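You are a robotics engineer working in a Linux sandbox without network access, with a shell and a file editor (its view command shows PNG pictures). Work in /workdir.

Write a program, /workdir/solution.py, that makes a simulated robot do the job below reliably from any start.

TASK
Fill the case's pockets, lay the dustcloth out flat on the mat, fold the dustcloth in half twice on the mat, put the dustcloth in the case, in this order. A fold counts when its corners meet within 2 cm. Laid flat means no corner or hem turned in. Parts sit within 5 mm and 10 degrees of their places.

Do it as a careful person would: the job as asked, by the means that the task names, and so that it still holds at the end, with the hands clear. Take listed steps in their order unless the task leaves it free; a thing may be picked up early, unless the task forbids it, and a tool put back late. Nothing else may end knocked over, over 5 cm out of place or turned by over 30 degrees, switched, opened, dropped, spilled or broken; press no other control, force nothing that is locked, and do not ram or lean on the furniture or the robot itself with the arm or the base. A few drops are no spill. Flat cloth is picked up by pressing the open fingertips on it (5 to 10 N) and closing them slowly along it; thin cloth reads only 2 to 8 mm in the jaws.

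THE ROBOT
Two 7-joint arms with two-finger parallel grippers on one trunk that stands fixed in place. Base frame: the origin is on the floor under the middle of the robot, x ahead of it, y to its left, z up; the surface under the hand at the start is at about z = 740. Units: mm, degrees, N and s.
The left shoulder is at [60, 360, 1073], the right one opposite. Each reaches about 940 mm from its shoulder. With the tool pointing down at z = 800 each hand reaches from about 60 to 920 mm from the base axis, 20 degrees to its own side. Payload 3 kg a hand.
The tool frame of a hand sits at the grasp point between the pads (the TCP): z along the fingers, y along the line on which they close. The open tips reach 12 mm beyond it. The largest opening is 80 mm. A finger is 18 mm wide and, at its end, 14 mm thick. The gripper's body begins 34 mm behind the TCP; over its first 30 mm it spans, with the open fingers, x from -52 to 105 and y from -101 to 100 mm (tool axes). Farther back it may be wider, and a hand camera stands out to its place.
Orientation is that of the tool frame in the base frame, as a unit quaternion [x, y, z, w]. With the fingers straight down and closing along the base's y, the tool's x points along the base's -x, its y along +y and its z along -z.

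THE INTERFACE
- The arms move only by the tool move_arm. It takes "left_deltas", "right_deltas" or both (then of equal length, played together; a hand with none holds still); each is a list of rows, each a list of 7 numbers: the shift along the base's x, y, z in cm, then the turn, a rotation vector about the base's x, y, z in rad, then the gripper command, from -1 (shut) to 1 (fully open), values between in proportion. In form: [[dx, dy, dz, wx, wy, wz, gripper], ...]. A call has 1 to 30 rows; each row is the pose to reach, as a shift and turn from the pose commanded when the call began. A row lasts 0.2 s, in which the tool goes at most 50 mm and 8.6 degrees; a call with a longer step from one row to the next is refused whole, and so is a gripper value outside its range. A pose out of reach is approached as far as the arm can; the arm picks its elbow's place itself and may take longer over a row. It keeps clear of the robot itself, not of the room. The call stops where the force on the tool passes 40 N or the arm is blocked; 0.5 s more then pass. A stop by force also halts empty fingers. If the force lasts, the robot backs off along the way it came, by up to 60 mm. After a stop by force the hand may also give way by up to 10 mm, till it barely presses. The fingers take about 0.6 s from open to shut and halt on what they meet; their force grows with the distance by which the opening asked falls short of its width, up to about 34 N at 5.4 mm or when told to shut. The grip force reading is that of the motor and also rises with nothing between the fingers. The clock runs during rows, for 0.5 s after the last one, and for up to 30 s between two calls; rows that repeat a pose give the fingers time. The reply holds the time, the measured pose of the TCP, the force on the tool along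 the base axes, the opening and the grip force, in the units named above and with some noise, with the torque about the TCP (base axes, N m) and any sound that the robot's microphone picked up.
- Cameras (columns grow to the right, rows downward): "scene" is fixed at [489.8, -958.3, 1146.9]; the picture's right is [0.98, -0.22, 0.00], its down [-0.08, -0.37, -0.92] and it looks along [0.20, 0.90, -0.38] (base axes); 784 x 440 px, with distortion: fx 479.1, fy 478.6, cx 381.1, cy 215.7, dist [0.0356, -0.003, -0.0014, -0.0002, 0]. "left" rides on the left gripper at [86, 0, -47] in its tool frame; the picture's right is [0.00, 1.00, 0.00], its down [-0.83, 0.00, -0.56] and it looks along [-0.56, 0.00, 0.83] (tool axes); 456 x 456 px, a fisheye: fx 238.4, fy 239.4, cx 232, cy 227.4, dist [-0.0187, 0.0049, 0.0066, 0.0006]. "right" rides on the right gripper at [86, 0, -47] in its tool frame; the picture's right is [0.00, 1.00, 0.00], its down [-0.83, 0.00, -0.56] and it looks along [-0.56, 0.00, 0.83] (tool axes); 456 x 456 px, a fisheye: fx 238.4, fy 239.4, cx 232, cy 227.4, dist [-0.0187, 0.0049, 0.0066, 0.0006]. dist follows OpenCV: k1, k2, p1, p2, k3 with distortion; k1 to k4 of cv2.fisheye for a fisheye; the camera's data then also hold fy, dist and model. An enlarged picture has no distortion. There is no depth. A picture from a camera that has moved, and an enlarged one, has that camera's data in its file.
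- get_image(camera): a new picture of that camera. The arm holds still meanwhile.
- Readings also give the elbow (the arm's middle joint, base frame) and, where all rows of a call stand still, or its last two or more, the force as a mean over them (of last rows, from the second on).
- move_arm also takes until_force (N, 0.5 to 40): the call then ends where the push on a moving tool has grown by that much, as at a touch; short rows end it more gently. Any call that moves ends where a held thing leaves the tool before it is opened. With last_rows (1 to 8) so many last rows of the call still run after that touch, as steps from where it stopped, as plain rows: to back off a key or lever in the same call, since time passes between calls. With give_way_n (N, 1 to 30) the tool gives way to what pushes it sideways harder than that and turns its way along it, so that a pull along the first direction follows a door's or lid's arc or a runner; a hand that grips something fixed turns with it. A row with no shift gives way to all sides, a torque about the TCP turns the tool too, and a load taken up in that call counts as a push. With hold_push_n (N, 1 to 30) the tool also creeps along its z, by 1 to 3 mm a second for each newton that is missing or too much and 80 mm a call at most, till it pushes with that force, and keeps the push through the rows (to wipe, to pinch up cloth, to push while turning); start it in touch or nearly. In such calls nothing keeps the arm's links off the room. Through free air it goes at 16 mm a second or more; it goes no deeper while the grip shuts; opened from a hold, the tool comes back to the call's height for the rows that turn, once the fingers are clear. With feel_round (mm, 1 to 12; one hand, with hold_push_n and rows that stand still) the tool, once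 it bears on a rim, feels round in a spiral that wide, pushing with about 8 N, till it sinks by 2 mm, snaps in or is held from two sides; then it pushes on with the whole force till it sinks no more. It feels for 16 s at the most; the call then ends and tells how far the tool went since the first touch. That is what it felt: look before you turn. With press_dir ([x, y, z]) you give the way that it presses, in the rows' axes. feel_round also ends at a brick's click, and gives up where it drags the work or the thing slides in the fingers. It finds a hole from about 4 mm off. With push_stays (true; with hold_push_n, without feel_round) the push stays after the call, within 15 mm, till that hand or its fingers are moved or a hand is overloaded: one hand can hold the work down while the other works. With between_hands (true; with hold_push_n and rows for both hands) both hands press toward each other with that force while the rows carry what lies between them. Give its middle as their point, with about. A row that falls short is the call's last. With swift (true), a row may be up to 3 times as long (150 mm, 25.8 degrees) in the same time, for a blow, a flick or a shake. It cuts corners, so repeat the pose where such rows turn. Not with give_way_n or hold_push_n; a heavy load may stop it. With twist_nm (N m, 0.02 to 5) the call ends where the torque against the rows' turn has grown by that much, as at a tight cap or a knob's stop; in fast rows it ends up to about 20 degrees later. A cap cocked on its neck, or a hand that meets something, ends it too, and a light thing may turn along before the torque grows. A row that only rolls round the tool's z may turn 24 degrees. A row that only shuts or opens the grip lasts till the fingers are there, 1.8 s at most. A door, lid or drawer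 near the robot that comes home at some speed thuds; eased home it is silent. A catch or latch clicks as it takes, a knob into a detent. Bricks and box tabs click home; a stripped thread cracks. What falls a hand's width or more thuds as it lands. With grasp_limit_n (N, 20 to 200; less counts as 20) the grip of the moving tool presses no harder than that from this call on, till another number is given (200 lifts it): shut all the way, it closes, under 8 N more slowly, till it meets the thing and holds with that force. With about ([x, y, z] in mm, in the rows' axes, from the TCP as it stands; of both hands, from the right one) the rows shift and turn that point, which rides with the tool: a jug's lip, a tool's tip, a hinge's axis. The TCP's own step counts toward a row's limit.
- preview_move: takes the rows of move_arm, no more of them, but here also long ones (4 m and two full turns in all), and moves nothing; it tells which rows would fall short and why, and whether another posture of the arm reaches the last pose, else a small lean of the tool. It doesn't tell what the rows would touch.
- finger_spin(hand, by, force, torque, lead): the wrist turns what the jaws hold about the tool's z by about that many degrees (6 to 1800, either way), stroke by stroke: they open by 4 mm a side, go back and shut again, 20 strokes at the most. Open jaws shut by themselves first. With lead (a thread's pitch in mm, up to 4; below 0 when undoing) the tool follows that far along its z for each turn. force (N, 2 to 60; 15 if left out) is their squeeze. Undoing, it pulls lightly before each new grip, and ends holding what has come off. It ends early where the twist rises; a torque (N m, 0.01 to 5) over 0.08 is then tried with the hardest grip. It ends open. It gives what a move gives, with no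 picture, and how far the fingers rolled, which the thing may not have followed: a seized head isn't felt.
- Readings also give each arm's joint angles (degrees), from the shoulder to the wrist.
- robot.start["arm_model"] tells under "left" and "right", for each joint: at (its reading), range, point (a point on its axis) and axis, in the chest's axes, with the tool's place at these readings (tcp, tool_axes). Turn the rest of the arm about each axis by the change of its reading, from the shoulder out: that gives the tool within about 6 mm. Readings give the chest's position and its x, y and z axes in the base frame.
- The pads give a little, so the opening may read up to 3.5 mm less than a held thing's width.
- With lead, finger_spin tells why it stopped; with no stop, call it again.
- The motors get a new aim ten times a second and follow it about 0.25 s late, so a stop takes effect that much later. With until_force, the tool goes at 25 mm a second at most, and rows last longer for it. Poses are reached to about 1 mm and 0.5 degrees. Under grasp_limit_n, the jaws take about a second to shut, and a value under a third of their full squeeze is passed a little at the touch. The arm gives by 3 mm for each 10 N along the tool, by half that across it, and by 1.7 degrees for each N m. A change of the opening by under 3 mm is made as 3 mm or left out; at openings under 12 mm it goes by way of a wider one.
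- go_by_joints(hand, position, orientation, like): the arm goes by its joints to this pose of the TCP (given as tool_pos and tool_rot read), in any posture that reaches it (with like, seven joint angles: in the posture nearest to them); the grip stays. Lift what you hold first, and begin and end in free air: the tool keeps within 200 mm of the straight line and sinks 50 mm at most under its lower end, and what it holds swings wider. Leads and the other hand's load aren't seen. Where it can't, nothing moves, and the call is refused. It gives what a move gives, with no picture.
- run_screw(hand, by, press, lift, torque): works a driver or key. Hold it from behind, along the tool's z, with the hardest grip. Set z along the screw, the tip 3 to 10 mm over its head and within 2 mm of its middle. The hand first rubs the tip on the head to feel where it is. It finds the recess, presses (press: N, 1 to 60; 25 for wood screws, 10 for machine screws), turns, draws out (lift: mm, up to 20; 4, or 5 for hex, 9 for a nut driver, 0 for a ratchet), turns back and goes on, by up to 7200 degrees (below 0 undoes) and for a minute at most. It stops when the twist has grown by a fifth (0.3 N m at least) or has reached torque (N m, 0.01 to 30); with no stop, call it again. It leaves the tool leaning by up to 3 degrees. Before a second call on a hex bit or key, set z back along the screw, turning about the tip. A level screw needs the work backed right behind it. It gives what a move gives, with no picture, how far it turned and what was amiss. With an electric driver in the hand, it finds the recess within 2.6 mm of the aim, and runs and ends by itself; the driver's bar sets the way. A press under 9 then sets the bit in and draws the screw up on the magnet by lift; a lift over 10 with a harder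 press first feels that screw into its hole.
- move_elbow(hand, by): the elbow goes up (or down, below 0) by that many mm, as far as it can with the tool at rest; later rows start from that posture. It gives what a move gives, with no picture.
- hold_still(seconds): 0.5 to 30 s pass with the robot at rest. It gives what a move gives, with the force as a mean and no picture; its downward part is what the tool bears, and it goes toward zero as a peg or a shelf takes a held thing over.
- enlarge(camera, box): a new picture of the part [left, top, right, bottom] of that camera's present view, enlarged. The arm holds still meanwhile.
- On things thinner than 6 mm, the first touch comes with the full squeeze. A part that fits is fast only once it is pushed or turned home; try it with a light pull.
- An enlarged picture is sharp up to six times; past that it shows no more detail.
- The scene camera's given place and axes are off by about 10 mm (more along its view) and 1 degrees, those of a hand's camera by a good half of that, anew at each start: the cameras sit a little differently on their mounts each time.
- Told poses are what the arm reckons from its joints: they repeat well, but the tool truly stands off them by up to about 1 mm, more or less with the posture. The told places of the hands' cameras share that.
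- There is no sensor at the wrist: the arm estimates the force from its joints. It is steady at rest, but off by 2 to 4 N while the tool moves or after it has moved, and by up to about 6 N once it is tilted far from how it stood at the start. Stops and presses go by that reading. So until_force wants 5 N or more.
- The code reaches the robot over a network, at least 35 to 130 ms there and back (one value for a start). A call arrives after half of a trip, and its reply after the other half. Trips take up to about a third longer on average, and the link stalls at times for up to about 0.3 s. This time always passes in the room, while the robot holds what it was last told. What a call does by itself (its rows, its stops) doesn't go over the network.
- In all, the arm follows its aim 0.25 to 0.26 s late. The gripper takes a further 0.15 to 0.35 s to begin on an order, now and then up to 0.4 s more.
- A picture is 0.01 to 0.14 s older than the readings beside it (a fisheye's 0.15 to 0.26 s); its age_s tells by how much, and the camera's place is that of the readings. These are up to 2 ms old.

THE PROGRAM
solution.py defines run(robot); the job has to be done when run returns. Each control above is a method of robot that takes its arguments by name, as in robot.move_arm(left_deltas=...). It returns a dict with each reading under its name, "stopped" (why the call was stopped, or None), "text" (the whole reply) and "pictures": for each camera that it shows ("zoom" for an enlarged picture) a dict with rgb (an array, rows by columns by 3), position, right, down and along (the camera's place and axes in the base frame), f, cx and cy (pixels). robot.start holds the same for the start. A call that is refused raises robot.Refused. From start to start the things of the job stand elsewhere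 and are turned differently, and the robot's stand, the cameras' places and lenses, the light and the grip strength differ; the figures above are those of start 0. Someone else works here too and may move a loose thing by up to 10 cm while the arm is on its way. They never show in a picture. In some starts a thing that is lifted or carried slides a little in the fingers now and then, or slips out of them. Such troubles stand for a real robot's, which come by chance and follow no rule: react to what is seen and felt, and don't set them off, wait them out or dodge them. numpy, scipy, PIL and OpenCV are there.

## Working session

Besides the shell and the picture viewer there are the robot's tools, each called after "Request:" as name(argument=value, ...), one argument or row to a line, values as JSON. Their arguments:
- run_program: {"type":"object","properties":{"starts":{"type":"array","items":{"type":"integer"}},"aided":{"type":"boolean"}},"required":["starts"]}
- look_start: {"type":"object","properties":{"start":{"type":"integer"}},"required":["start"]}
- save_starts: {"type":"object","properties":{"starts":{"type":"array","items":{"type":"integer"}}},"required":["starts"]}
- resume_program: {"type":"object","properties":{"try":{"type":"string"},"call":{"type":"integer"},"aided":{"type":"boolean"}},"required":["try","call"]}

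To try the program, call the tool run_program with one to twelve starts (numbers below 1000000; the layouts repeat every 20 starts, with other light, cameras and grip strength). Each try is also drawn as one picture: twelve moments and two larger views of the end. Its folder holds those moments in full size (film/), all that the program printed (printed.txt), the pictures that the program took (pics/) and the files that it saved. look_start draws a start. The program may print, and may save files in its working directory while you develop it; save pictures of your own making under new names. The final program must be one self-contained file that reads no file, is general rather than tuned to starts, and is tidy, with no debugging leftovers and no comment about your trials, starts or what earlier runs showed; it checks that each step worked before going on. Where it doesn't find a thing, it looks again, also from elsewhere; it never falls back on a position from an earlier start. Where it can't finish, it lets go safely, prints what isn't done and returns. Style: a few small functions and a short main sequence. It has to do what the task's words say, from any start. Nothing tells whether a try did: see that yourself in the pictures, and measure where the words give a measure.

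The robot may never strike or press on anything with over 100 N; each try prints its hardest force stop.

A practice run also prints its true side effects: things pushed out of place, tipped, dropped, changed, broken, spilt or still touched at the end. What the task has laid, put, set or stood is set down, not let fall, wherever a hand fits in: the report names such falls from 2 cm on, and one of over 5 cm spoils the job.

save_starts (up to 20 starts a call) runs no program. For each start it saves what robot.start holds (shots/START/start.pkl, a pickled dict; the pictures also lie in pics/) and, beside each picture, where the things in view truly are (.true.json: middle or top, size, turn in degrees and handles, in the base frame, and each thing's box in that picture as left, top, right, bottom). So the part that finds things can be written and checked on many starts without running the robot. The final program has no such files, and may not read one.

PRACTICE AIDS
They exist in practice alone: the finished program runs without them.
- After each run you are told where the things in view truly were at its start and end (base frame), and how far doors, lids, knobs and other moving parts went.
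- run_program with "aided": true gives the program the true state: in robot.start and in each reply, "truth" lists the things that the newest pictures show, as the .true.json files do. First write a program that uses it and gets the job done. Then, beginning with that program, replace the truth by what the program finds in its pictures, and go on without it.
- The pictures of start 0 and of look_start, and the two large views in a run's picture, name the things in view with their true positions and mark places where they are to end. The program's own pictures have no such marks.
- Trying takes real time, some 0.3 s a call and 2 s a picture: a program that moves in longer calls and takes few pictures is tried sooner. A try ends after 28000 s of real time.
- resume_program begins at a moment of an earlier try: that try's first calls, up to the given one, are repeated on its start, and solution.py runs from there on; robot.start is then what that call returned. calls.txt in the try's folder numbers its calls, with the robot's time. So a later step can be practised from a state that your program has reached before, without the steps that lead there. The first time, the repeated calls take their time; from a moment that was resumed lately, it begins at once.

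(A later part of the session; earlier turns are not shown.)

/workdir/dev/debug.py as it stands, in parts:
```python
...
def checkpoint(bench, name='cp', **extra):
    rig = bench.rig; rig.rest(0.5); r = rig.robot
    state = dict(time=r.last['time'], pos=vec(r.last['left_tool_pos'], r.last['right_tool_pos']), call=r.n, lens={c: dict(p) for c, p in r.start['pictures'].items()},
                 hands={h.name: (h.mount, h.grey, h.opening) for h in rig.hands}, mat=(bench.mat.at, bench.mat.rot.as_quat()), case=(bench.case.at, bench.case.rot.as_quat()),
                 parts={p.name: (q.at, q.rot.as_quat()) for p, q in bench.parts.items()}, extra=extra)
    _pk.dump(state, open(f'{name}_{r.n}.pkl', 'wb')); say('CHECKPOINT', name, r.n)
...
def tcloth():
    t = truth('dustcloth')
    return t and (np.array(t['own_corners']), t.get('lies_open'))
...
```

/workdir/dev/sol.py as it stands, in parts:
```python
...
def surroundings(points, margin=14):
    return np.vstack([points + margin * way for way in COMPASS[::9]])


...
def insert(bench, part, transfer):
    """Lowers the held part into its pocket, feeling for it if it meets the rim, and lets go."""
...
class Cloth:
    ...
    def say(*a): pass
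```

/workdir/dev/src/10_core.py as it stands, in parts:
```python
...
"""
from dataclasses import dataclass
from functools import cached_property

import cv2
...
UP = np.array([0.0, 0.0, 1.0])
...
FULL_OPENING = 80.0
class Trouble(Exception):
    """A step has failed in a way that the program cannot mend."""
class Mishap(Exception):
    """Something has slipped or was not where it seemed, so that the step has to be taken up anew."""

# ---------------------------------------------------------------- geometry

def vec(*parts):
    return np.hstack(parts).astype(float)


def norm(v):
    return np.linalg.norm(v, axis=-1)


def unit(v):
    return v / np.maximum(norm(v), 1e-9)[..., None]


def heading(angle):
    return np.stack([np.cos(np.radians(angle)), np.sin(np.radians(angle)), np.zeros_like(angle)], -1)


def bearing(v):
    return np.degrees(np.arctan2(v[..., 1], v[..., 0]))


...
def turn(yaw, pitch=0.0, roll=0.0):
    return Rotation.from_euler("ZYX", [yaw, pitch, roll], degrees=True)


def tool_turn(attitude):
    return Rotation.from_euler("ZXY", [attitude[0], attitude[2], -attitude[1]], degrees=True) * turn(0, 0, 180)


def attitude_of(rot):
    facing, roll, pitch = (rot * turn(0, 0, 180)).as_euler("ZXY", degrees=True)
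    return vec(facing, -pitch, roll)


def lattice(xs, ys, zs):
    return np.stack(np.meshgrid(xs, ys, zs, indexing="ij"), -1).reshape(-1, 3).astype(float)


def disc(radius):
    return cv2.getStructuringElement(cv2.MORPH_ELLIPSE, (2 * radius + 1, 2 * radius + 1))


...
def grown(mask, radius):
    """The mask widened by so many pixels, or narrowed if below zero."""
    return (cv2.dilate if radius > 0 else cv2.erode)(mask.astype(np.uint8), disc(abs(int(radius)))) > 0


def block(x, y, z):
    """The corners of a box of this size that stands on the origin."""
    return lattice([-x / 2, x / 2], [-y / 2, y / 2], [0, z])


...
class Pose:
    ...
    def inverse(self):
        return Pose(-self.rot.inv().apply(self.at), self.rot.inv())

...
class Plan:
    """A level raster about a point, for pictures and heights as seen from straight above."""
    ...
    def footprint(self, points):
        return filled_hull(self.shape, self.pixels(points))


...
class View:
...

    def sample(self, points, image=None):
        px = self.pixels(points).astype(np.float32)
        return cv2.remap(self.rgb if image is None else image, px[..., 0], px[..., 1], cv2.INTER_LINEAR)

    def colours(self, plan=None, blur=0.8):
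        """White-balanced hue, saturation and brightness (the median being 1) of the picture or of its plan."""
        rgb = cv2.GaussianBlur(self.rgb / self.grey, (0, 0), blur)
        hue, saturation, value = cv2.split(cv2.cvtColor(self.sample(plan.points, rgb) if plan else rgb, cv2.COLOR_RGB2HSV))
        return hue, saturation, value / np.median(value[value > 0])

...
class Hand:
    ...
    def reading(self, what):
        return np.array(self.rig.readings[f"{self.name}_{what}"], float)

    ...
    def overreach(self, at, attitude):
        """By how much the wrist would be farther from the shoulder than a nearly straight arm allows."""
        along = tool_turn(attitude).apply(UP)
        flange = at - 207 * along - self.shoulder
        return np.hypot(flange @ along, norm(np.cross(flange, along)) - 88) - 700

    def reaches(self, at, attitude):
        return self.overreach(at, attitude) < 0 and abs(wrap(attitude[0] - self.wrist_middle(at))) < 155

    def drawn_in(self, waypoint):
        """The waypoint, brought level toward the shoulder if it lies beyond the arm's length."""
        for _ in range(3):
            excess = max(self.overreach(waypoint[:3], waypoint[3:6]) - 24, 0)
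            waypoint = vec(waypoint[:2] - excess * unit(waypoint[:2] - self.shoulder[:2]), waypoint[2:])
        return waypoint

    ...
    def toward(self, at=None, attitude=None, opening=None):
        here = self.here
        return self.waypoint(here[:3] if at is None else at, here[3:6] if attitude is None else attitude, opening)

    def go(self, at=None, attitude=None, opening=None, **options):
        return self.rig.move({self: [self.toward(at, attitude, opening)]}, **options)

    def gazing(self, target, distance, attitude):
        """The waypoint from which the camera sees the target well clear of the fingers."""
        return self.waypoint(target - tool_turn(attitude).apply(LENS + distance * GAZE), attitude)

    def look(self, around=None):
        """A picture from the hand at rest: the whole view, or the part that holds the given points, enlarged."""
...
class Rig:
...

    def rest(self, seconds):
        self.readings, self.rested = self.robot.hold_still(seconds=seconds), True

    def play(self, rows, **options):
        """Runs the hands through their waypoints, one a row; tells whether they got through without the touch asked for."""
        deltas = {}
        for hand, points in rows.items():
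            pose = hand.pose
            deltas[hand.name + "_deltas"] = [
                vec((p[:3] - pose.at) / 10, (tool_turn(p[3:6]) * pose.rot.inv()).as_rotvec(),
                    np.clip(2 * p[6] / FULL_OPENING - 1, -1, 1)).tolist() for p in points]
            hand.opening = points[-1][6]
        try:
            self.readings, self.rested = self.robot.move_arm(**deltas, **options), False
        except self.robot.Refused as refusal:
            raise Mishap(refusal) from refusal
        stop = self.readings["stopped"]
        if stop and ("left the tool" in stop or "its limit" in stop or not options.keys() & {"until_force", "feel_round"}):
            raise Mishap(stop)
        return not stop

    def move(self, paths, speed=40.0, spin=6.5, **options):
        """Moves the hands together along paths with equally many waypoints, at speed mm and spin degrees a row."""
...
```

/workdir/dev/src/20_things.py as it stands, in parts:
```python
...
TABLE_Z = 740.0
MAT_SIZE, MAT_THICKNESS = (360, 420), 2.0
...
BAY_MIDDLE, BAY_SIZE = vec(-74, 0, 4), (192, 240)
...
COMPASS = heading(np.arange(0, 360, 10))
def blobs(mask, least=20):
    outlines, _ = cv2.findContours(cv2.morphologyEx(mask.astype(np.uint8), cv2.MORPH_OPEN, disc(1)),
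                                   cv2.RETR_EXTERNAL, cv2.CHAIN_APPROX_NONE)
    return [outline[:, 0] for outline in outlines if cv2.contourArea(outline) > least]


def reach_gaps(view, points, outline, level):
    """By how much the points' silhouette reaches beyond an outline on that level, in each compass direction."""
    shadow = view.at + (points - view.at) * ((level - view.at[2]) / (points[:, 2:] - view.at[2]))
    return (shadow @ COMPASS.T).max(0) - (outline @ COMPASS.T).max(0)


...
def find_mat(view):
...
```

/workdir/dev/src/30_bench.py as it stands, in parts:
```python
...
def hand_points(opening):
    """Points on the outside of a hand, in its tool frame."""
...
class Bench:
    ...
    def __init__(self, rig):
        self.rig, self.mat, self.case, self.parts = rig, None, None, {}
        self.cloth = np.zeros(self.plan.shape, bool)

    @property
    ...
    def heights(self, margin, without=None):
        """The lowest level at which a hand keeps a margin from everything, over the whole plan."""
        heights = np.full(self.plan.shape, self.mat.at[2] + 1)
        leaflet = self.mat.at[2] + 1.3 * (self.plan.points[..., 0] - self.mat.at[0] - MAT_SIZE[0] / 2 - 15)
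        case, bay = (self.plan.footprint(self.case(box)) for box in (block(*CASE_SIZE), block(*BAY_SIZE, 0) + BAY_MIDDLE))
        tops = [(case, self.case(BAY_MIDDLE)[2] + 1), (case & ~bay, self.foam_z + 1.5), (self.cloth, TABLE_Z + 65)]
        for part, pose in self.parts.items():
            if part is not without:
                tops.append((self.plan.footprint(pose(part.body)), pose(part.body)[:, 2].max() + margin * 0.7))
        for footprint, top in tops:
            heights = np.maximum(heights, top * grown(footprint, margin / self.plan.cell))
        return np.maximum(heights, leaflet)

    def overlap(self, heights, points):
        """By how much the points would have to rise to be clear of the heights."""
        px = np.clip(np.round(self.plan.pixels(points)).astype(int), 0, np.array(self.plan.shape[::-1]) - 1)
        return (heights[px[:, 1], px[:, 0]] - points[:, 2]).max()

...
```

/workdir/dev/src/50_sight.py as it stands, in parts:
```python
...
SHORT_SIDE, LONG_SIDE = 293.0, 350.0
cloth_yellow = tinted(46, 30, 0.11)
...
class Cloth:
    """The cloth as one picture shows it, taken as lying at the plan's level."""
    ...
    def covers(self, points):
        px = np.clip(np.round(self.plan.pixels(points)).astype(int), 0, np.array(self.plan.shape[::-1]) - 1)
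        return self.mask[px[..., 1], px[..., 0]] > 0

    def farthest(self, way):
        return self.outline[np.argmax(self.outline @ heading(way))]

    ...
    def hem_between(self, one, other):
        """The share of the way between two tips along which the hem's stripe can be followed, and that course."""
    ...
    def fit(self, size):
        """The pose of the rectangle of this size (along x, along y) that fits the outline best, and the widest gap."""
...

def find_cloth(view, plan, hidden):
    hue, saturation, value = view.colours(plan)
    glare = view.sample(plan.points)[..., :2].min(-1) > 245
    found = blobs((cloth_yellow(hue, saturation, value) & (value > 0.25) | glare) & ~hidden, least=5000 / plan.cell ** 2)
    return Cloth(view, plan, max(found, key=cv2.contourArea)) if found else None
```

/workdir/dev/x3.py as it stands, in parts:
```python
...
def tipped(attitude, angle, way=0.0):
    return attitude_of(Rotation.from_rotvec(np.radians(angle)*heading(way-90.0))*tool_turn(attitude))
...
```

View /tmp/a.png

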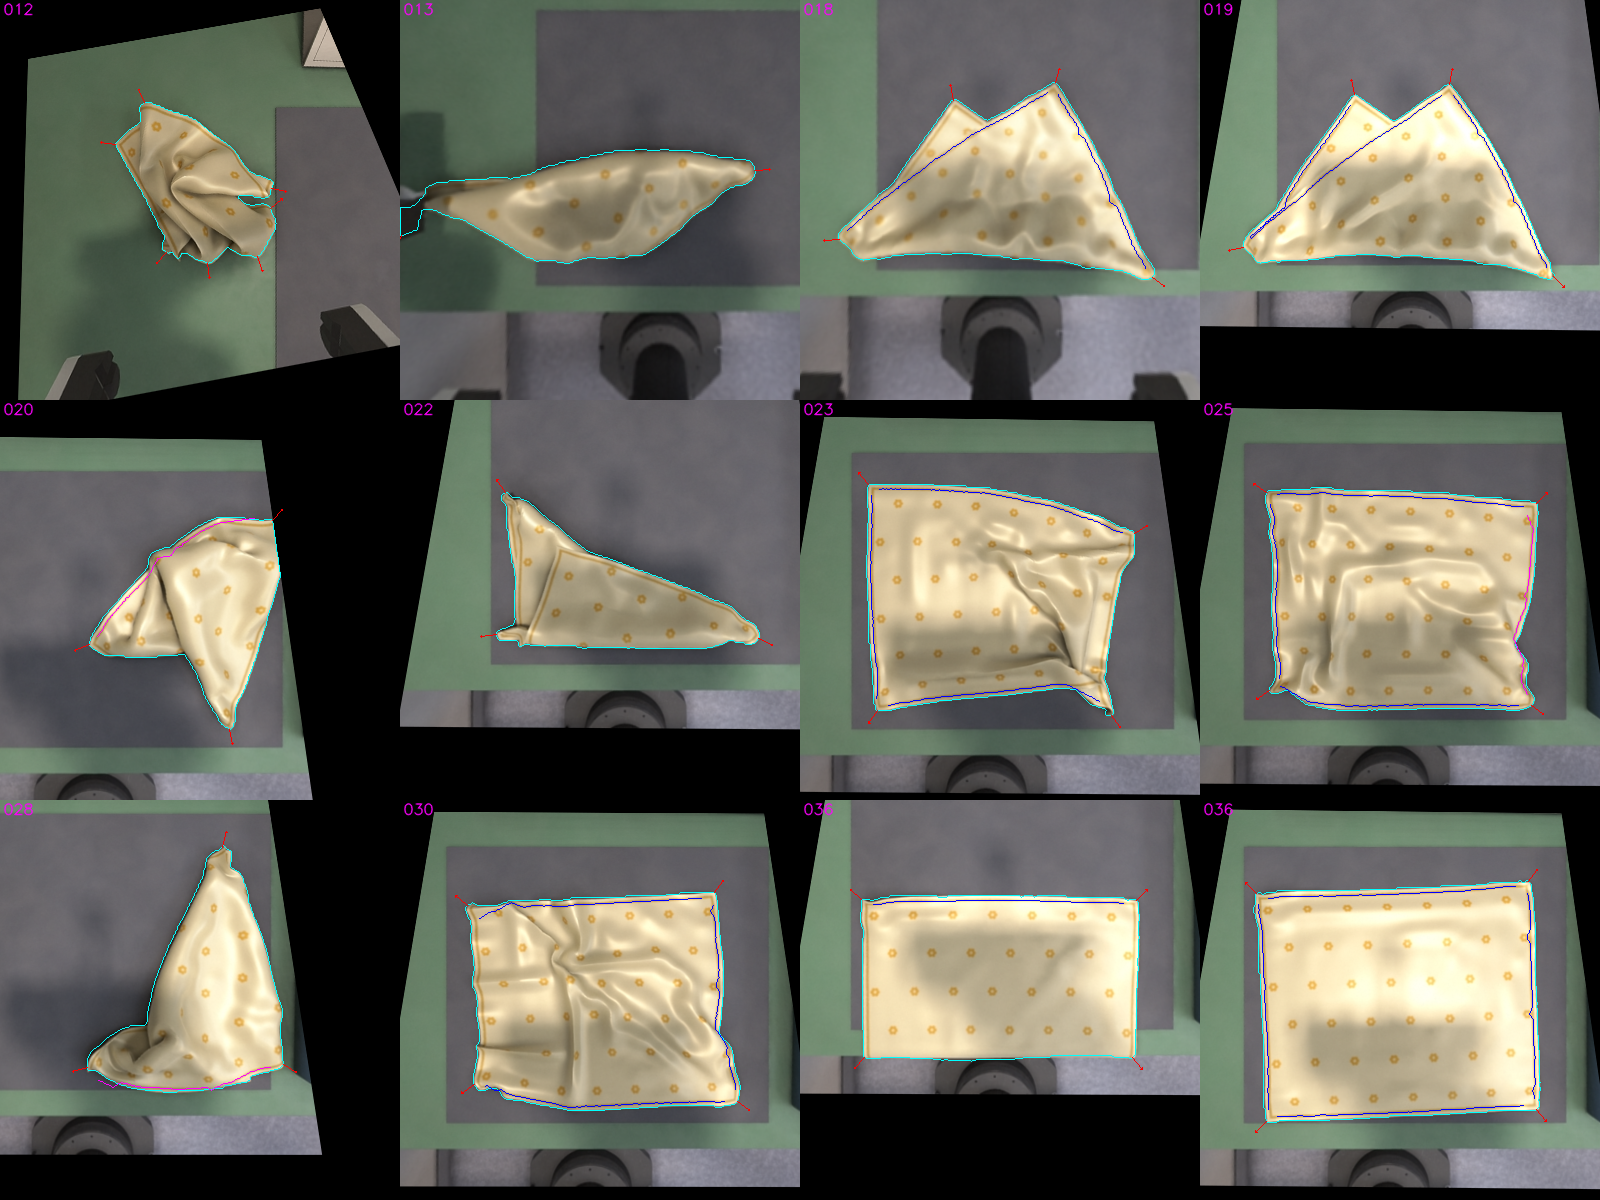

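```bash
cd /workdir
python3 - <<'EOF'
import re
p='/workdir/dev/src/10_core.py'; s=open(p).read()
s=s.replace('''from dataclasses import dataclass
from functools import cached_property
''','''from contextlib import suppress
from dataclasses import dataclass
from functools import cached_property
from itertools import combinations
''')
s=s.replace('''# ---------------------------------------------------------------- geometry
''','''class Slip(Mishap):
    """A held thing has left the fingers."""


# ---------------------------------------------------------------- geometry
''')
s=s.replace('''def lattice(xs''','''def tipped(attitude, angle, way):
    """The attitude with the fingers swung by an angle toward a compass direction."""
    return attitude_of(Rotation.from_rotvec(np.radians(angle) * heading(way - 90.0)) * tool_turn(attitude))


def raised(waypoint, height):
    return waypoint + vec(0, 0, height, 0, 0, 0, 0)


def lattice(xs''')
s=s.replace('''    def sample(self, points, image=None):''','''    def cast(self, points, z):
        """Where the points seem to lie on a level."""
        return self.at + (points - self.at) * ((z - self.at[2]) / np.minimum(points[:, 2:] - self.at[2], -30))

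    def sample(self, points, image=None):''')
s=s.replace('''    def reaches(self, at, attitude):
        return self.overreach(at, attitude) < 0 and''','''    def reaches(self, at, attitude, slack=0):
        return self.overreach(at, attitude) < slack and''')
s=s.replace("waypoint[3:6]) - 24, 0)","waypoint[3:6]) - 18, 0)")
s=s.replace('''    def gazing(self,''','''    def raise_elbow(self):
        self.rig.readings, self.rig.rested = self.rig.robot.move_elbow(hand=self.name, by=200), False

    def gazing(self,''')
s=s.replace('''        if stop and ("left the tool" in stop or "its limit" in stop or not''','''        if stop and "left the tool" in stop:
            raise Slip(stop)
        if stop and ("its limit" in stop or not''')
s=s.replace('''    def rest(self, seconds):''','''    def other(self, hand):
        return self.left if hand is self.right else self.right

    def rest(self, seconds):''')
open(p,'w').write(s)

p='/workdir/dev/src/20_things.py'; s=open(p).read()
s=s.replace('''    shadow = view.at + (points - view.at) * ((level - view.at[2]) / (points[:, 2:] - view.at[2]))
    return (shadow @ COMPASS.T).max(0)''','''    return (view.cast(points, level) @ COMPASS.T).max(0)''')
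s+='''

def find_table_end(view, start, way):
    """How far the green table top goes on from a point in a compass direction, or None."""
    steps = np.arange(0, 400, 0.5)
    band = start + steps[:, None, None] * heading(way) + np.arange(-150, 150, 4)[:, None] * heading(way + 90)
    rgb = view.sample(band) / view.grey
    green = np.median(rgb[..., 1] - rgb[..., 0], 1)
    level = np.maximum.accumulate(green)
    beyond = steps[(green < level / 2) & (level > 0.08)]
    return beyond[0] if len(beyond) else None
'''
open(p,'w').write(s)

p='/workdir/dev/src/50_sight.py'; s=open(p).read()
a=s.index('def find_cloth')
s=s[:a]+'''def find_cloth(view, plan, hidden):
    """The largest yellow patch outside the hidden part of the plan, or None."""
    rgb = view.sample(plan.points)
    yellow = (cloth_yellow(*view.colours(plan)) | (rgb[..., :2].min(-1) > 245)) & ~hidden
    if yellow.sum() * plan.cell ** 2 < 5000:
        return None
    red = np.float32(rgb[..., 0])
    yellow &= red > 0.35 * np.percentile(red[yellow], 90)
    brighter_side = 2 * red > cv2.dilate(red, disc(4)) + cv2.erode(red, disc(4))
    found = blobs(grown(yellow, -3) | yellow & brighter_side, least=5000 / plan.cell ** 2)
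    return Cloth(view, plan, max(found, key=cv2.contourArea)) if found else None


def out_of_sight(bench, view, plan, other_hand):
    """The part of a plan where other yellow things may show: the leaflet, the wall, the pockets and the other hand."""
    pockets = bench.case(block(135, 250, 95) + [107, 0, 0])
    hidden = (plan.points[..., 0] > bench.mat.at[0] + 205) | (plan.points[..., 1] > bench.wall_y)
    for points in pockets, other_hand.pose(hand_points(0)):
        hidden |= plan.footprint(view.cast(points, plan.origin[2]))
    return hidden


def see_cloth(bench, near):
    """Looks for the cloth from above with a free hand, first near the given point and then elsewhere."""
    rig, spots = bench.rig, [near] + [bench.mat.at + [-30, y, 0] for y in (0, 300, -330, 150, -150)]
    for _ in range(9):
        spot = vec(np.clip(spots.pop(0)[:2], [660, bench.case.at[1]], [770, bench.wall_y - 220]), bench.mat.at[2] + 1)
        hand = rig.left if has_cloth(rig.right) or (spot[1] > 140 and not has_cloth(rig.left)) else rig.right
        other, plan = rig.other(hand), Plan(spot, 290, 380, 1.0)
        goals = {hand: hand.gazing(spot, 380, (0, 20, 0)), other: aside(other)}
        hover(rig, {hand: vec(goal[:6], FULL_OPENING) for hand, goal in goals.items() if not has_cloth(hand)})
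        view = hand.look()
        cloth = find_cloth(view, plan, out_of_sight(bench, view, plan, other))
        if cloth and (has_cloth(other) or abs(cloth.middle[1] - spot[1]) < 110 or not spots or norm(cloth.middle - near) < 30):
            view = hand.look(surroundings(cloth.outline, 20))
            bench.cloth = find_cloth(view, plan, out_of_sight(bench, view, plan, other)) or cloth
            say("cloth", bench.cloth.middle, round(bench.cloth.area / 1025), tcloth() and (tcloth()[0].astype(int).tolist(), tcloth()[1]))
            return bench.cloth
        if cloth:
            near = cloth.middle
            spots.insert(0, near)
        if not spots:
            break
    raise Trouble("the dustcloth was not found")
'''
open(p,'w').write(s)

p='/workdir/dev/src/30_bench.py'; s=open(p).read()
s=s.replace('''        self.cloth = np.zeros(self.plan.shape, bool)
''','''        self.edge_x, self.wall_y, self.cloth = None, None, None

    @property
    def lane(self):
        """The y along which the cloth is spread: on the mat, but a little away from the case."""
        return self.mat.at[1] + 20
''')
s=s.replace(", (self.cloth, TABLE_Z + 65)]",", (self.plan.points[..., 1] > self.wall_y, 1500)]")
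s+='''

def measure_table(bench):
    """Finds the table's front edge and its end at the wall, and the mat's place more exactly."""
    rig = bench.rig
    for shift in (0, -40, 40):
        rig.move({hand: [hand.gazing(vec(670, bench.mat.at[1] + y + shift, TABLE_Z), 380, (0, 20, 0))]
                  for hand, y in ((rig.left, 340), (rig.right, -10))})
        right_view, left_view = rig.right.look(), rig.left.look()
        bench.mat = find_mat(right_view) or bench.mat
        front, side = (vec(bench.mat(spot)[:2], TABLE_Z) for spot in ([-170, 0, 0], [-40, 200, 0]))
        to_edge, to_wall = find_table_end(right_view, front, 180), find_table_end(left_view, side + [0, 250, 0], 90)
        say("table", bench.mat.at, to_edge and front[0] - to_edge, to_wall and side[1] + 250 + to_wall)
        if to_edge and to_wall:
            bench.edge_x, bench.wall_y = front[0] - to_edge, side[1] + 250 + to_wall
            return
    raise Trouble("the table's edges were not found")
'''
open(p,'w').write(s)
EOF
cat > dev/src/45_hold.py <<'EOF'
# ---------------------------------------------------------------- holding the cloth

HOVER_Z, PINCH_OPENING = 860.0, 44.0
PRESSING = {"press_dir": [0, 0, -1]}


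@dataclass
class Pinch:
    """Where and how the fingers are set on the cloth; a wider second try moves that place inward."""
    at: np.ndarray
    attitude: tuple
    inward: np.ndarray = 0.0

    def waypoint(self, hand, opening=PINCH_OPENING):
        at = self.at + self.inward * (opening - PINCH_OPENING) / 2
        return standing(hand, vec(at[:2], TABLE_Z), self.attitude, opening)


def has_cloth(hand):
    return hand.opening == 0 and hand.reading("width") > 0.6


def with_tips_at(hand, point, attitude):
    return hand.waypoint(point - tool_turn(attitude).apply(12 * UP), attitude, 0)


def standing(hand, point, attitude, opening):
    """The waypoint that has the fingertips' lowest edge on a point."""
    return hand.waypoint(point - tool_turn(attitude).apply([-9 * np.sign(attitude[1]), 0, 12]), attitude, opening)


def outward(hand):
    return vec(90 * hand.side, 0, 0)


def aside(hand):
    return hand.waypoint(vec(470, 320 * hand.side, 1020), (60 * hand.side, 0, 0))


def hover(rig, goals):
    """Takes empty hands up, across and down to their waypoints."""
    def lifted(waypoint):
        return raised(waypoint, max(HOVER_Z - waypoint[2], 0))

    rig.move({hand: [lifted(hand.here), lifted(goal), goal] for hand, goal in goals.items()})


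def together(*stations):
    """The paths of both hands through stations that each give a waypoint for either hand."""
    return {hand: [station[hand] for station in stations] for hand in stations[0]}


def shut_pressing(rig, hands, push, drift=0.0):
    """Shuts the fingers slowly while they press on the cloth, and lifts them a little."""
    def rows(hand, width):
        return [hand.toward(hand.pose.at + drift * min(step, width) / 2, opening=max(width - step, 0) * (width > 12))
                for step in steps]

    for _ in range(5):
        steps = vec(0, 0, 0, np.arange(0, max(hand.reading("width") for hand in hands) + 8, 4))
        with suppress(Slip):
            rig.play({hand: rows(hand, hand.reading("width")) for hand in hands}, hold_push_n=push, **PRESSING)
            break
    with suppress(Slip):
        rig.play({hand: [hand.toward(hand.pose.at + z * UP, opening=0) for z in (5, 10, 15, 20)] for hand in hands})
    say("shut", *[(hand.name, float(hand.reading("width"))) for hand in hands])


def pinch(rig, pinches):
    """Pinches the cloth with hands that are already over their places, and again more widely where one gets none."""
    for opening, push in (PINCH_OPENING, 9), (54, 10), (64, 10):
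        goals = {hand: place.waypoint(hand, opening) for hand, place in pinches.items() if not has_cloth(hand)}
        rig.move({hand: [raised(goal, 22)] * 3 + [raised(goal, 10)] for hand, goal in goals.items()}, speed=15)
        rig.move({hand: [goal] for hand, goal in goals.items()}, speed=1.5, until_force=6)
        shut_pressing(rig, goals, push)
        if all(map(has_cloth, pinches)):
            return
    raise Mishap("the cloth would not be pinched")


def plan_pinch(bench, hand, at, way, inward):
    """A pinch with the camera side toward a compass direction, or as near to it as reach and room allow, or None."""
    heights = bench.heights(6)
    for twist in 0, 20, -20, 180, 40, -40, 160, 200, 140, 220:
        for lean in 0, 12, 24, -15:
            place = Pinch(at, (way + twist, lean, 0), inward)
            low = raised(place.waypoint(hand), 6)
            hull = Pose(low[:3], tool_turn(low[3:6]))(hand_points(PINCH_OPENING))
            if hand.reaches(low[:3], low[3:6], 5) and bench.overlap(heights, hull) <= 0:
                return place
    return None


def tip_pinch(bench, hand, tip):
    inward = -heading(tip.way)
    return plan_pinch(bench, hand, tip.at + 31 * inward, tip.way, inward)


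def grasp(rig, pinches):
    say("grasp", *[(hand.name, vec(place.at[:2], place.attitude[:2]).round()) for hand, place in pinches.items()])
    hover(rig, {hand: raised(place.waypoint(hand), 60) for hand, place in pinches.items()})
    pinch(rig, pinches)


def release(rig, hands, away=(0, 0, 15), opening=40):
    """Opens the fingers, draws them off the cloth and lifts them."""
    rig.move({hand: [hand.toward(opening=opening)] * 3 + [hand.toward(hand.pose.at + away + z * UP, opening=opening) for z in (0, 60)]
              for hand in hands}, speed=12)


def put_down(bench):
    """After a mishap: clears the free hands away, and lets what the others still hold down on the mat."""
    rig = bench.rig
    holders = [hand for hand in rig.hands if has_cloth(hand)]
    for hand in set(rig.hands) - set(holders):
        with suppress(Mishap):
            rig.move({hand: [hand.toward(opening=50)] * 3 + [hand.toward(hand.pose.at + [-40 * (hand.pose.at[0] < bench.edge_x), 0, 10])]})
        with suppress(Mishap):
            hover(rig, {hand: aside(hand)})
            hand.raise_elbow()
    if holders:
        shift = vec(690, bench.lane, 0) - np.mean([hand.pose.at for hand in holders], 0)
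        with suppress(Mishap):
            rig.move({hand: [hand.toward(vec(hand.pose.at[:2], max(hand.pose.at[2], 900)))] +
                      [hand.toward(vec((hand.pose.at + shift)[:2] + [x, 0], z)) for x, z in ((30, 950), (-30, 790))]
                      for hand in holders}, speed=20)
        release(rig, holders)
EOF
cat > dev/src/60_flat.py <<'EOF'
# ---------------------------------------------------------------- laying the cloth flat

def trail(bench, hand):
    """Lifts the cloth clear with one hand and draws it out along the table, so that a corner trails last."""
    rig, side = bench.rig, hand.side
    start, end = bench.lane - 80 * side, bench.lane + (330 if side > 0 else -200)
    hanging = tipped(outward(hand), 30, -45 * side)
    hover(rig, {rig.other(hand): aside(rig.other(hand))})
    rig.move({hand: [hand.toward(hand.pose.at + 120 * UP), hand.waypoint(vec(620, start + 120 * side, 1210), hanging),
                     hand.waypoint(vec(630, start, 1200), hanging)]}, speed=25)
    rig.rest(1.0)
    rig.move({hand: [hand.waypoint(vec(660, end, 790), outward(hand))]}, speed=22)


def abreast(bench, spacing, x, z):
    return {hand: hand.waypoint(vec(x, bench.lane + hand.side * spacing / 2, z), outward(hand)) for hand in bench.rig.hands}


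def stretch(bench, z):
    """Lifts the cloth with both hands and draws them apart till it is taut. Gives their spacing."""
    rig = bench.rig
    spacing = norm(rig.left.pose.at - rig.right.pose.at) - 10
    rig.move(together({hand: hand.toward(hand.pose.at + 50 * UP) for hand in rig.hands},
                      abreast(bench, spacing, 690, 920), abreast(bench, spacing, 770, z)), speed=20)
    rig.move(together(abreast(bench, spacing + 110, 770, z)), speed=2, until_force=6)
    rig.rest(1.0)
    say("stretch", spacing + 10, norm(rig.left.pose.at - rig.right.pose.at), rig.left.reading("width"), rig.right.reading("width"))
    if not all(map(has_cloth, rig.hands)):
        raise Slip("the cloth slipped as it was stretched")
    return norm(rig.left.pose.at - rig.right.pose.at) - 4


def pinch_any(bench, tips, hands):
    """Pinches the first of the tips that one of the hands can get at. Gives that hand."""
    for tip in tips:
        for hand in hands:
            place = tip_pinch(bench, hand, tip)
            if place:
                if len(hands) > 1:
                    hover(bench.rig, {bench.rig.other(hand): aside(bench.rig.other(hand))})
                grasp(bench.rig, {hand: place})
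                return hand
    raise Mishap("no tip of the cloth is in reach")


def open_by_diagonal(bench, cloth):
    """Gets hold of two opposite corners and lays the cloth down doubled, so that all four corners show."""
    rig, tips = bench.rig, sorted(cloth.tips, key=lambda tip: tip.at[0])
    for _ in range(3):
        hand = pinch_any(bench, tips, rig.hands)
        trail(bench, hand)
        cloth = see_cloth(bench, vec(700, bench.lane - 20 * hand.side, 0))
        tips = sorted(cloth.tips, key=lambda tip: -norm(tip.at - hand.pose.at))
        say("tail", tips[0].at, tips[0].way, norm((tips[0].at - hand.pose.at)[:2]))
        if tips and norm((tips[0].at - hand.pose.at)[:2]) > 380:
            pinch_any(bench, tips[:1], [rig.other(hand)])
            spacing = stretch(bench, 1010)
            rig.move(together(abreast(bench, spacing, 785, 950), abreast(bench, spacing, 590, 765)), speed=18)
            release(rig, rig.hands)
            return
        release(rig, [hand])


def corner_pinch(bench, hand, cloth, tip, along, inward):
    """A pinch across the hem at a corner that lies open, or else None."""
    for inset in 11, 18:
        start, way = tip.at + inset * along, bearing(-along)
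        if cloth.covers(start - 4 * along + np.arange(12, 66, 6)[:, None] * inward).all():
            place = plan_pinch(bench, hand, start + 31 * inward, way, inward)
            return place if place and abs(place.attitude[0] - way) < 25 else None
    return None


def plan_hem(bench, cloth):
    """The best pinches at the ends of a long hem that lies on top, and whether both ends lie open; or None."""
    plans = []
    for ends in combinations(sorted(cloth.tips, key=lambda tip: -tip.at[1]), 2):
        span = ends[0].at - ends[1].at
        if 300 < norm(span) < 370 and span[1] > 0.55 * norm(span):
            share, course = cloth.hem_between(*ends)
            across = np.cross(UP, unit(span))
            across *= np.sign(cloth.covers(course + 30 * across).mean() - cloth.covers(course - 30 * across).mean() + 1e-3)
            pinches, open_ends = {}, 0
            for hand, tip, stripe in zip(bench.rig.hands, ends, (course, course[::-1])):
                along = unit(stripe[25] - stripe[3])
                inward = np.cross(UP, along) * np.sign(np.cross(UP, along) @ across)
                place = corner_pinch(bench, hand, cloth, tip, along, inward)
                pinches[hand], open_ends = place or tip_pinch(bench, hand, tip), open_ends + bool(place)
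            say("hem", ends[0].at[:2], ends[1].at[:2], round(float(share), 2), norm(span), open_ends, all(pinches.values()))
            if share > 0.75 and all(pinches.values()):
                plans.append((share + 0.2 * open_ends + norm(span) / 150, pinches, open_ends == 2 and norm(span) > 335))
    return max(plans, key=lambda plan: plan[0])[1:] if plans else None


def slide(bench, corners, goals, inset):
    """Presses on the cloth by its left and right corner, inset along x, and slides these to their goals."""
    def pressing(points):
        return {hand: standing(hand, vec(point[0] + inset, point[1] - 45 * hand.side, bench.mat.at[2] - 0.8), (0, 22, 0), 0)
                for hand, point in zip(rig.hands, points)}

    rig, start, end = bench.rig, pressing(corners), pressing(goals)
    say("slide", np.array(corners)[:, :2].ravel(), np.array(goals)[:, :2].ravel())
    hover(rig, {hand: raised(start[hand], 14) for hand in rig.hands})
    rig.move(together(start, start), speed=2)
    say("press", rig.left.reading("contact_force"), rig.right.reading("contact_force"))
    rig.move(together(end, end), speed=8)
    say("slid", rig.left.reading("contact_force"), rig.right.reading("contact_force"))
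    rig.move({hand: [raised(end[hand], 30)] for hand in rig.hands}, speed=10)


def hem_corners(pose, end):
    """The left and the right corner of the flat cloth's near (-1) or far (1) hem."""
    return pose([[end * SHORT_SIDE / 2, side * LONG_SIDE / 2, 0] for side in (1, -1)])


def slide_flat(bench, pose, goal):
    """Draws the flat cloth to a new pose by the hem that leads."""
    end = 1 if goal.at[0] > pose.at[0] else -1
    slide(bench, hem_corners(pose, end), hem_corners(goal, end), -25 if end > 0 else 65)


def flat_place(bench):
    return Pose(vec(bench.mat.at[0] - 17, bench.lane, bench.mat.at[2]), turn(0))


def lay_by_hem(bench, pinches, neat):
    """Hangs the cloth from a long hem and lays it down. Held neatly, it is let go with that hem hanging over the table's
    edge, where the pinched creases fall open, and is then drawn back onto the mat."""
    rig, edge = bench.rig, bench.edge_x
    grasp(rig, pinches)
    spacing = stretch(bench, 1065)
    neat = neat and spacing > 305
    way = [(770, 1020), (edge + 5, 790), (edge - 45, 755)] if neat else [(790, 1030), (edge + 20, 770)]
    rig.move(together(*[abreast(bench, spacing, x, z) for x, z in way]), speed=20)
    release(rig, rig.hands, (-20, 0, 30), 50)
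    if neat:
        cloth = see_cloth(bench, flat_place(bench).at)
        slide(bench, [cloth.farthest(45), cloth.farthest(-45)], hem_corners(flat_place(bench), 1), -25)


def lay_flat(bench):
    """Works on the cloth till it lies flat and square on the mat. Gives its pose."""
    for _ in range(12):
        cloth = see_cloth(bench, bench.cloth.middle if bench.cloth else bench.mat.at + [-30, 300, 0])
        pose, gap = cloth.fit((SHORT_SIDE, LONG_SIDE))
        over_mat = (np.abs(bench.mat.inverse()(cloth.outline)[:, :2]) - vec(MAT_SIZE) / 2).max()
        say("flat?", gap, pose.at, pose.yaw, over_mat)
        try:
            if gap < 9 and abs(pose.yaw) < 25:
                if over_mat < -3:
                    return pose
                slide_flat(bench, pose, flat_place(bench))
            elif hem := plan_hem(bench, cloth):
                lay_by_hem(bench, *hem)
            else:
                open_by_diagonal(bench, cloth)
        except Mishap as mishap:
            say("mishap", mishap)
            put_down(bench)
    raise Trouble("the dustcloth could not be laid flat")
EOF
cat > dev/src/70_fold.py <<'EOF'
# ---------------------------------------------------------------- folding the cloth and putting it away

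STRIP_SIZE, PACKET_SIZE = (291.0, 170.0), (147.0, 170.0)


def far_hand(bench):
    """The hand on whose side the mat lies. The first crease ends up on that side."""
    return bench.rig.right if bench.mat.at[1] < 0 else bench.rig.left


def draw_to_edge(bench, pose):
    """Slides the flat cloth to the table's edge, where both its long hems are in reach. Gives its pose."""
    goal = Pose(vec(bench.edge_x - 7 + SHORT_SIDE / 2, bench.mat.at[1] + 10 * far_hand(bench).side, 0), turn(0))
    for _ in range(4):
        slide_flat(bench, pose, goal)
        pose, gap = see_cloth(bench, goal.at + [40, 0, 0]).fit((SHORT_SIDE, LONG_SIDE))
        say("at edge?", gap, pose.at, pose.yaw, goal.at)
        if gap > 14:
            break
        if abs(pose.at[0] - goal.at[0]) < 8 and abs(pose.at[1] - goal.at[1]) < 25 and abs(pose.yaw) < 5:
            return pose
    raise Mishap("the cloth would not slide flat")


def fold_once(bench, pose):
    """Lifts the cloth by the middles of its long hems, so that it hangs doubled, and lays it down sideways as a strip
    whose near end juts out over the table's edge."""
    def held(x, y, z, near_tilt, far_tilt, far_lean=9):
        return {hand: with_tips_at(hand, vec(bench.edge_x + x + reach, middle + way * y, z), tipped((0, lean, 0), tilt, -90 * way))
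                for hand, reach, lean, tilt in ((near, 0, 12, near_tilt), (far, span, far_lean, far_tilt))}

    rig, far = bench.rig, far_hand(bench)
    near, way, middle = rig.other(far), far.side, np.clip(0, bench.mat.at[1] - 100, bench.mat.at[1] + 100)
    pinches = {near: Pinch(pose([12 - SHORT_SIDE / 2, -2 * way, 0]), (pose.yaw, 12, 0)),
               far: Pinch(pose([SHORT_SIDE / 2 - 10, -2 * way, 0]), (pose.yaw, 11, 0))}
    hover(rig, {hand: place.waypoint(hand) + vec(0, 100 * hand.side, 60, 0, 0, 0, 0) for hand, place in pinches.items()})
    rig.move({hand: [raised(place.waypoint(hand), 40)] for hand, place in pinches.items()})
    pinch(rig, pinches)
    span = norm(far.pose(12 * UP) - near.pose(12 * UP))
    rig.move(together(held(-20, 30, 935, 0, 0)), speed=14)
    far.go(far.pose.at + [20, 0, 0], speed=2, until_force=5)
    rig.rest(0.5)
    span = norm(far.pose(12 * UP) - near.pose(12 * UP)) - 2
    say("span", span, near.reading("width"), far.reading("width"))
    rig.move(together(held(-3, -115, 930, 10, 25, 14)), speed=14, spin=3)
    rig.rest(1.0)
    rig.move(together(held(-3, -100, 905, 14, 25, 14), held(-3, 40, 778, 16, 20), held(-3, 90, 752, 16, 18)), speed=10, spin=3)
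    release(rig, rig.hands, (0, 23 * way, 15), 20)
    rig.move({hand: [hand.toward(hand.pose.at + [0, 110 * hand.side, 20])] for hand in rig.hands})


def sides_at(cloth, x):
    """The y of the outline's left and right side near that x."""
    ys = cloth.outline[np.abs(cloth.outline[:, 0] - x) < 6, 1]
    if len(ys) == 0:
        raise Mishap("the cloth is not where it was laid")
    return ys.max(), ys.min()


def hook(rig, spots):
    """Gets a finger of either hand under the strip's jutting end, at the given spots, and grips it."""
    def hooking(x, z, out=0, opening=60):
        attitudes = {hand: tipped((85 * hand.side, 0, 0), 50, -5 * hand.side) for hand in rig.hands}
        return {hand: hand.waypoint(vec(spots[hand][0] + x, spots[hand][1] + out * hand.side, z)
                                    - tool_turn(attitude).apply([0, hand.side * opening / 2, 12]), attitude, opening)
                for hand, attitude in attitudes.items()}

    level = TABLE_Z + 3
    hover(rig, {hand: hand.waypoint(vec(500, spots[hand][1] + 150 * hand.side, 900), outward(hand), 60) for hand in rig.hands})
    rig.move(together(hooking(-34, level + 47, 100), hooking(-44, level - 31, 30)), speed=30)
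    rig.move(together(hooking(-24, level - 35), hooking(-1, level - 35), hooking(-1, level - 21)), speed=10)
    rig.move(together(hooking(0, level)), speed=5)
    rig.move(together(*[hooking(0, level, 0, opening) for opening in (50, 40, 30, 20, 10, 0, 0, 0)]))
    say("hooked", rig.left.reading("width"), rig.right.reading("width"))
    if not all(map(has_cloth, rig.hands)):
        raise Mishap("the strip's end was missed")


def fold_again(bench):
    """Takes the strip's near end by both corners and lays it on the far end."""
    def held(share, z, tilt):
        return {hand: with_tips_at(hand, vec(start[hand] + share * (end[hand] - start[hand]), z),
                                   tipped(tipped(outward(hand), tilt, 0), 3.8, -90 * hand.side)) for hand in rig.hands}

    rig, strip = bench.rig, see_cloth(bench, vec(700, 0, 0))
    far_x = np.percentile(strip.outline[strip.outline[:, 0] > strip.farthest(0)[0] - 15, 0], 60)
    near_sides, far_sides = sides_at(strip, bench.edge_x + 15), sides_at(strip, far_x - 25)
    say("strip", far_x, vec(near_sides), vec(far_sides))
    if not (8 < bench.edge_x + STRIP_SIZE[0] - far_x < 45 and all(150 < np.ptp(ys) < 186 for ys in (near_sides, far_sides))):
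        raise Mishap("the first fold is not neat")
    hook(rig, {hand: vec(bench.edge_x - 6, y - 15 * hand.side) for hand, y in zip(rig.hands, near_sides)})
    start = {hand: hand.pose(12 * UP)[:2] for hand in rig.hands}
    end = {hand: vec(2 * far_x - STRIP_SIZE[0] - start[hand][0] - 13, y - 15 * hand.side) for hand, y in zip(rig.hands, far_sides)}
    rig.move(together(held(0.03, 775, 48), held(0.2, 825, 35), held(0.45, 850, 15), held(0.7, 825, 0),
                      held(0.9, 782, -5), held(1, 762, -5)), speed=12, spin=4)
    rig.move({hand: [hand.toward(opening=20)] * 3 + [hand.toward(hand.pose.at + shift, opening=20)
                                                     for shift in ([2, 0, 35], [-20, 30 * hand.side, 90])] for hand in rig.hands}, speed=8)
    for hand in rig.hands:
        hand.raise_elbow()


def see_packet(bench, near, tolerance):
    """The pose of the twice folded cloth. Corners that do not meet would make it larger or uneven."""
    cloth = see_cloth(bench, near)
    pose, gap = cloth.fit(PACKET_SIZE)
    say("packet", gap, pose.at, pose.yaw, cv2.minAreaRect(np.float32(cloth.outline[:, :2]))[1])
    if gap > tolerance:
        raise Mishap("the cloth is not folded neatly")
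    return pose


def bite_crease(bench):
    """Grips all four layers of the packet across its last crease: one finger pins them while the other turns the crease up.
    Gives the packet's pose."""
    rig, hand = bench.rig, bench.rig.right
    for _ in range(3):
        pose = see_packet(bench, vec(730, 0, 0), 14)
        inward = heading(pose.yaw)
        spot = pose([5 - PACKET_SIZE[0] / 2, -32 * far_hand(bench).side, 0])
        goal = standing(hand, vec(spot[:2], bench.mat.at[2] + 0.6), (pose.yaw - 90, 0, 0), 50)
        hover(rig, {hand: raised(goal, 14)})
        rig.move({hand: [goal]}, speed=1.5)
        shut_pressing(rig, [hand], 22, inward)
        if has_cloth(hand):
            return pose
        release(rig, [hand])
    raise Mishap("the folded cloth would not be gripped")


def put_in_case(bench):
    """Carries the packet hanging, and draws it in over the case's side wall so that it comes to lie flat."""
    def over_bay(x, y, z, tilt=0):
        point = bench.case(BAY_MIDDLE + [far_hand(bench).side * x, y, z])
        return hand.waypoint(point, tipped((bench.case.yaw, 0, 0), tilt, bench.case.yaw + 90))

    rig, hand = bench.rig, bench.rig.right
    inward, at = heading(bite_crease(bench).yaw), hand.pose.at
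    rig.move({hand: [hand.toward(at + 15 * inward + 85 * UP), hand.toward(at + 40 * inward + 185 * UP)]}, speed=14)
    rig.move({hand: [over_bay(8, 250, 211), over_bay(8, 195, 201)]}, speed=14, spin=4)
    rig.rest(1.0)
    rig.move({hand: [over_bay(8, 70, 116, 10), over_bay(20, -10, 71, 10), over_bay(30, -70, 34)]}, speed=10, spin=3)
    release(rig, [hand], (0, -15, 10), 24)
    see_packet(bench, bench.case(BAY_MIDDLE), 25)
    beyond = np.abs(bench.case.inverse()(bench.cloth.outline) - BAY_MIDDLE)[:, :2] - vec(BAY_SIZE) / 2
    say("in bay", beyond.max(0))
    if beyond.max() > 10:
        raise Mishap("the cloth is not all in the case")


def stow_cloth(bench):
    """Lays the cloth flat, folds it twice and puts it away, beginning anew if a step goes wrong."""
    for _ in range(3):
        pose = lay_flat(bench)
        checkpoint(bench, "cpflat")
        try:
            fold_once(bench, draw_to_edge(bench, pose))
            checkpoint(bench, "cpstrip")
            fold_again(bench)
            checkpoint(bench, "cppacket")
            put_in_case(bench)
            return
        except Mishap as mishap:
            say("mishap", mishap)
            put_down(bench)
    raise Trouble("the dustcloth is not folded and in the case")
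EOF
cat dev/build.py
```

```text
import sys,glob,re
src=''.join(open(f).read().rstrip('\n')+'\n\n\n' for f in sorted(glob.glob('/workdir/dev/src/*.py'))).rstrip('\n')+'\n'
open('/workdir/dev/sol.py','w').write(src+'\n\nif "say" not in globals():\n    def say(*a): pass\n')
if len(sys.argv)>1 and sys.argv[1]=='final':
    src=re.sub(r'^ *say\(.*\n','',src,flags=re.M)
else:
    src+=open('/workdir/dev/debug.py').read()
    if len(sys.argv)>1: src+='\n'+open(sys.argv[1]).read()
    src+='\nrun = _wrap(run)\n'
compile(src,'solution.py','exec')
open('/workdir/solution.py','w').write(src)
```

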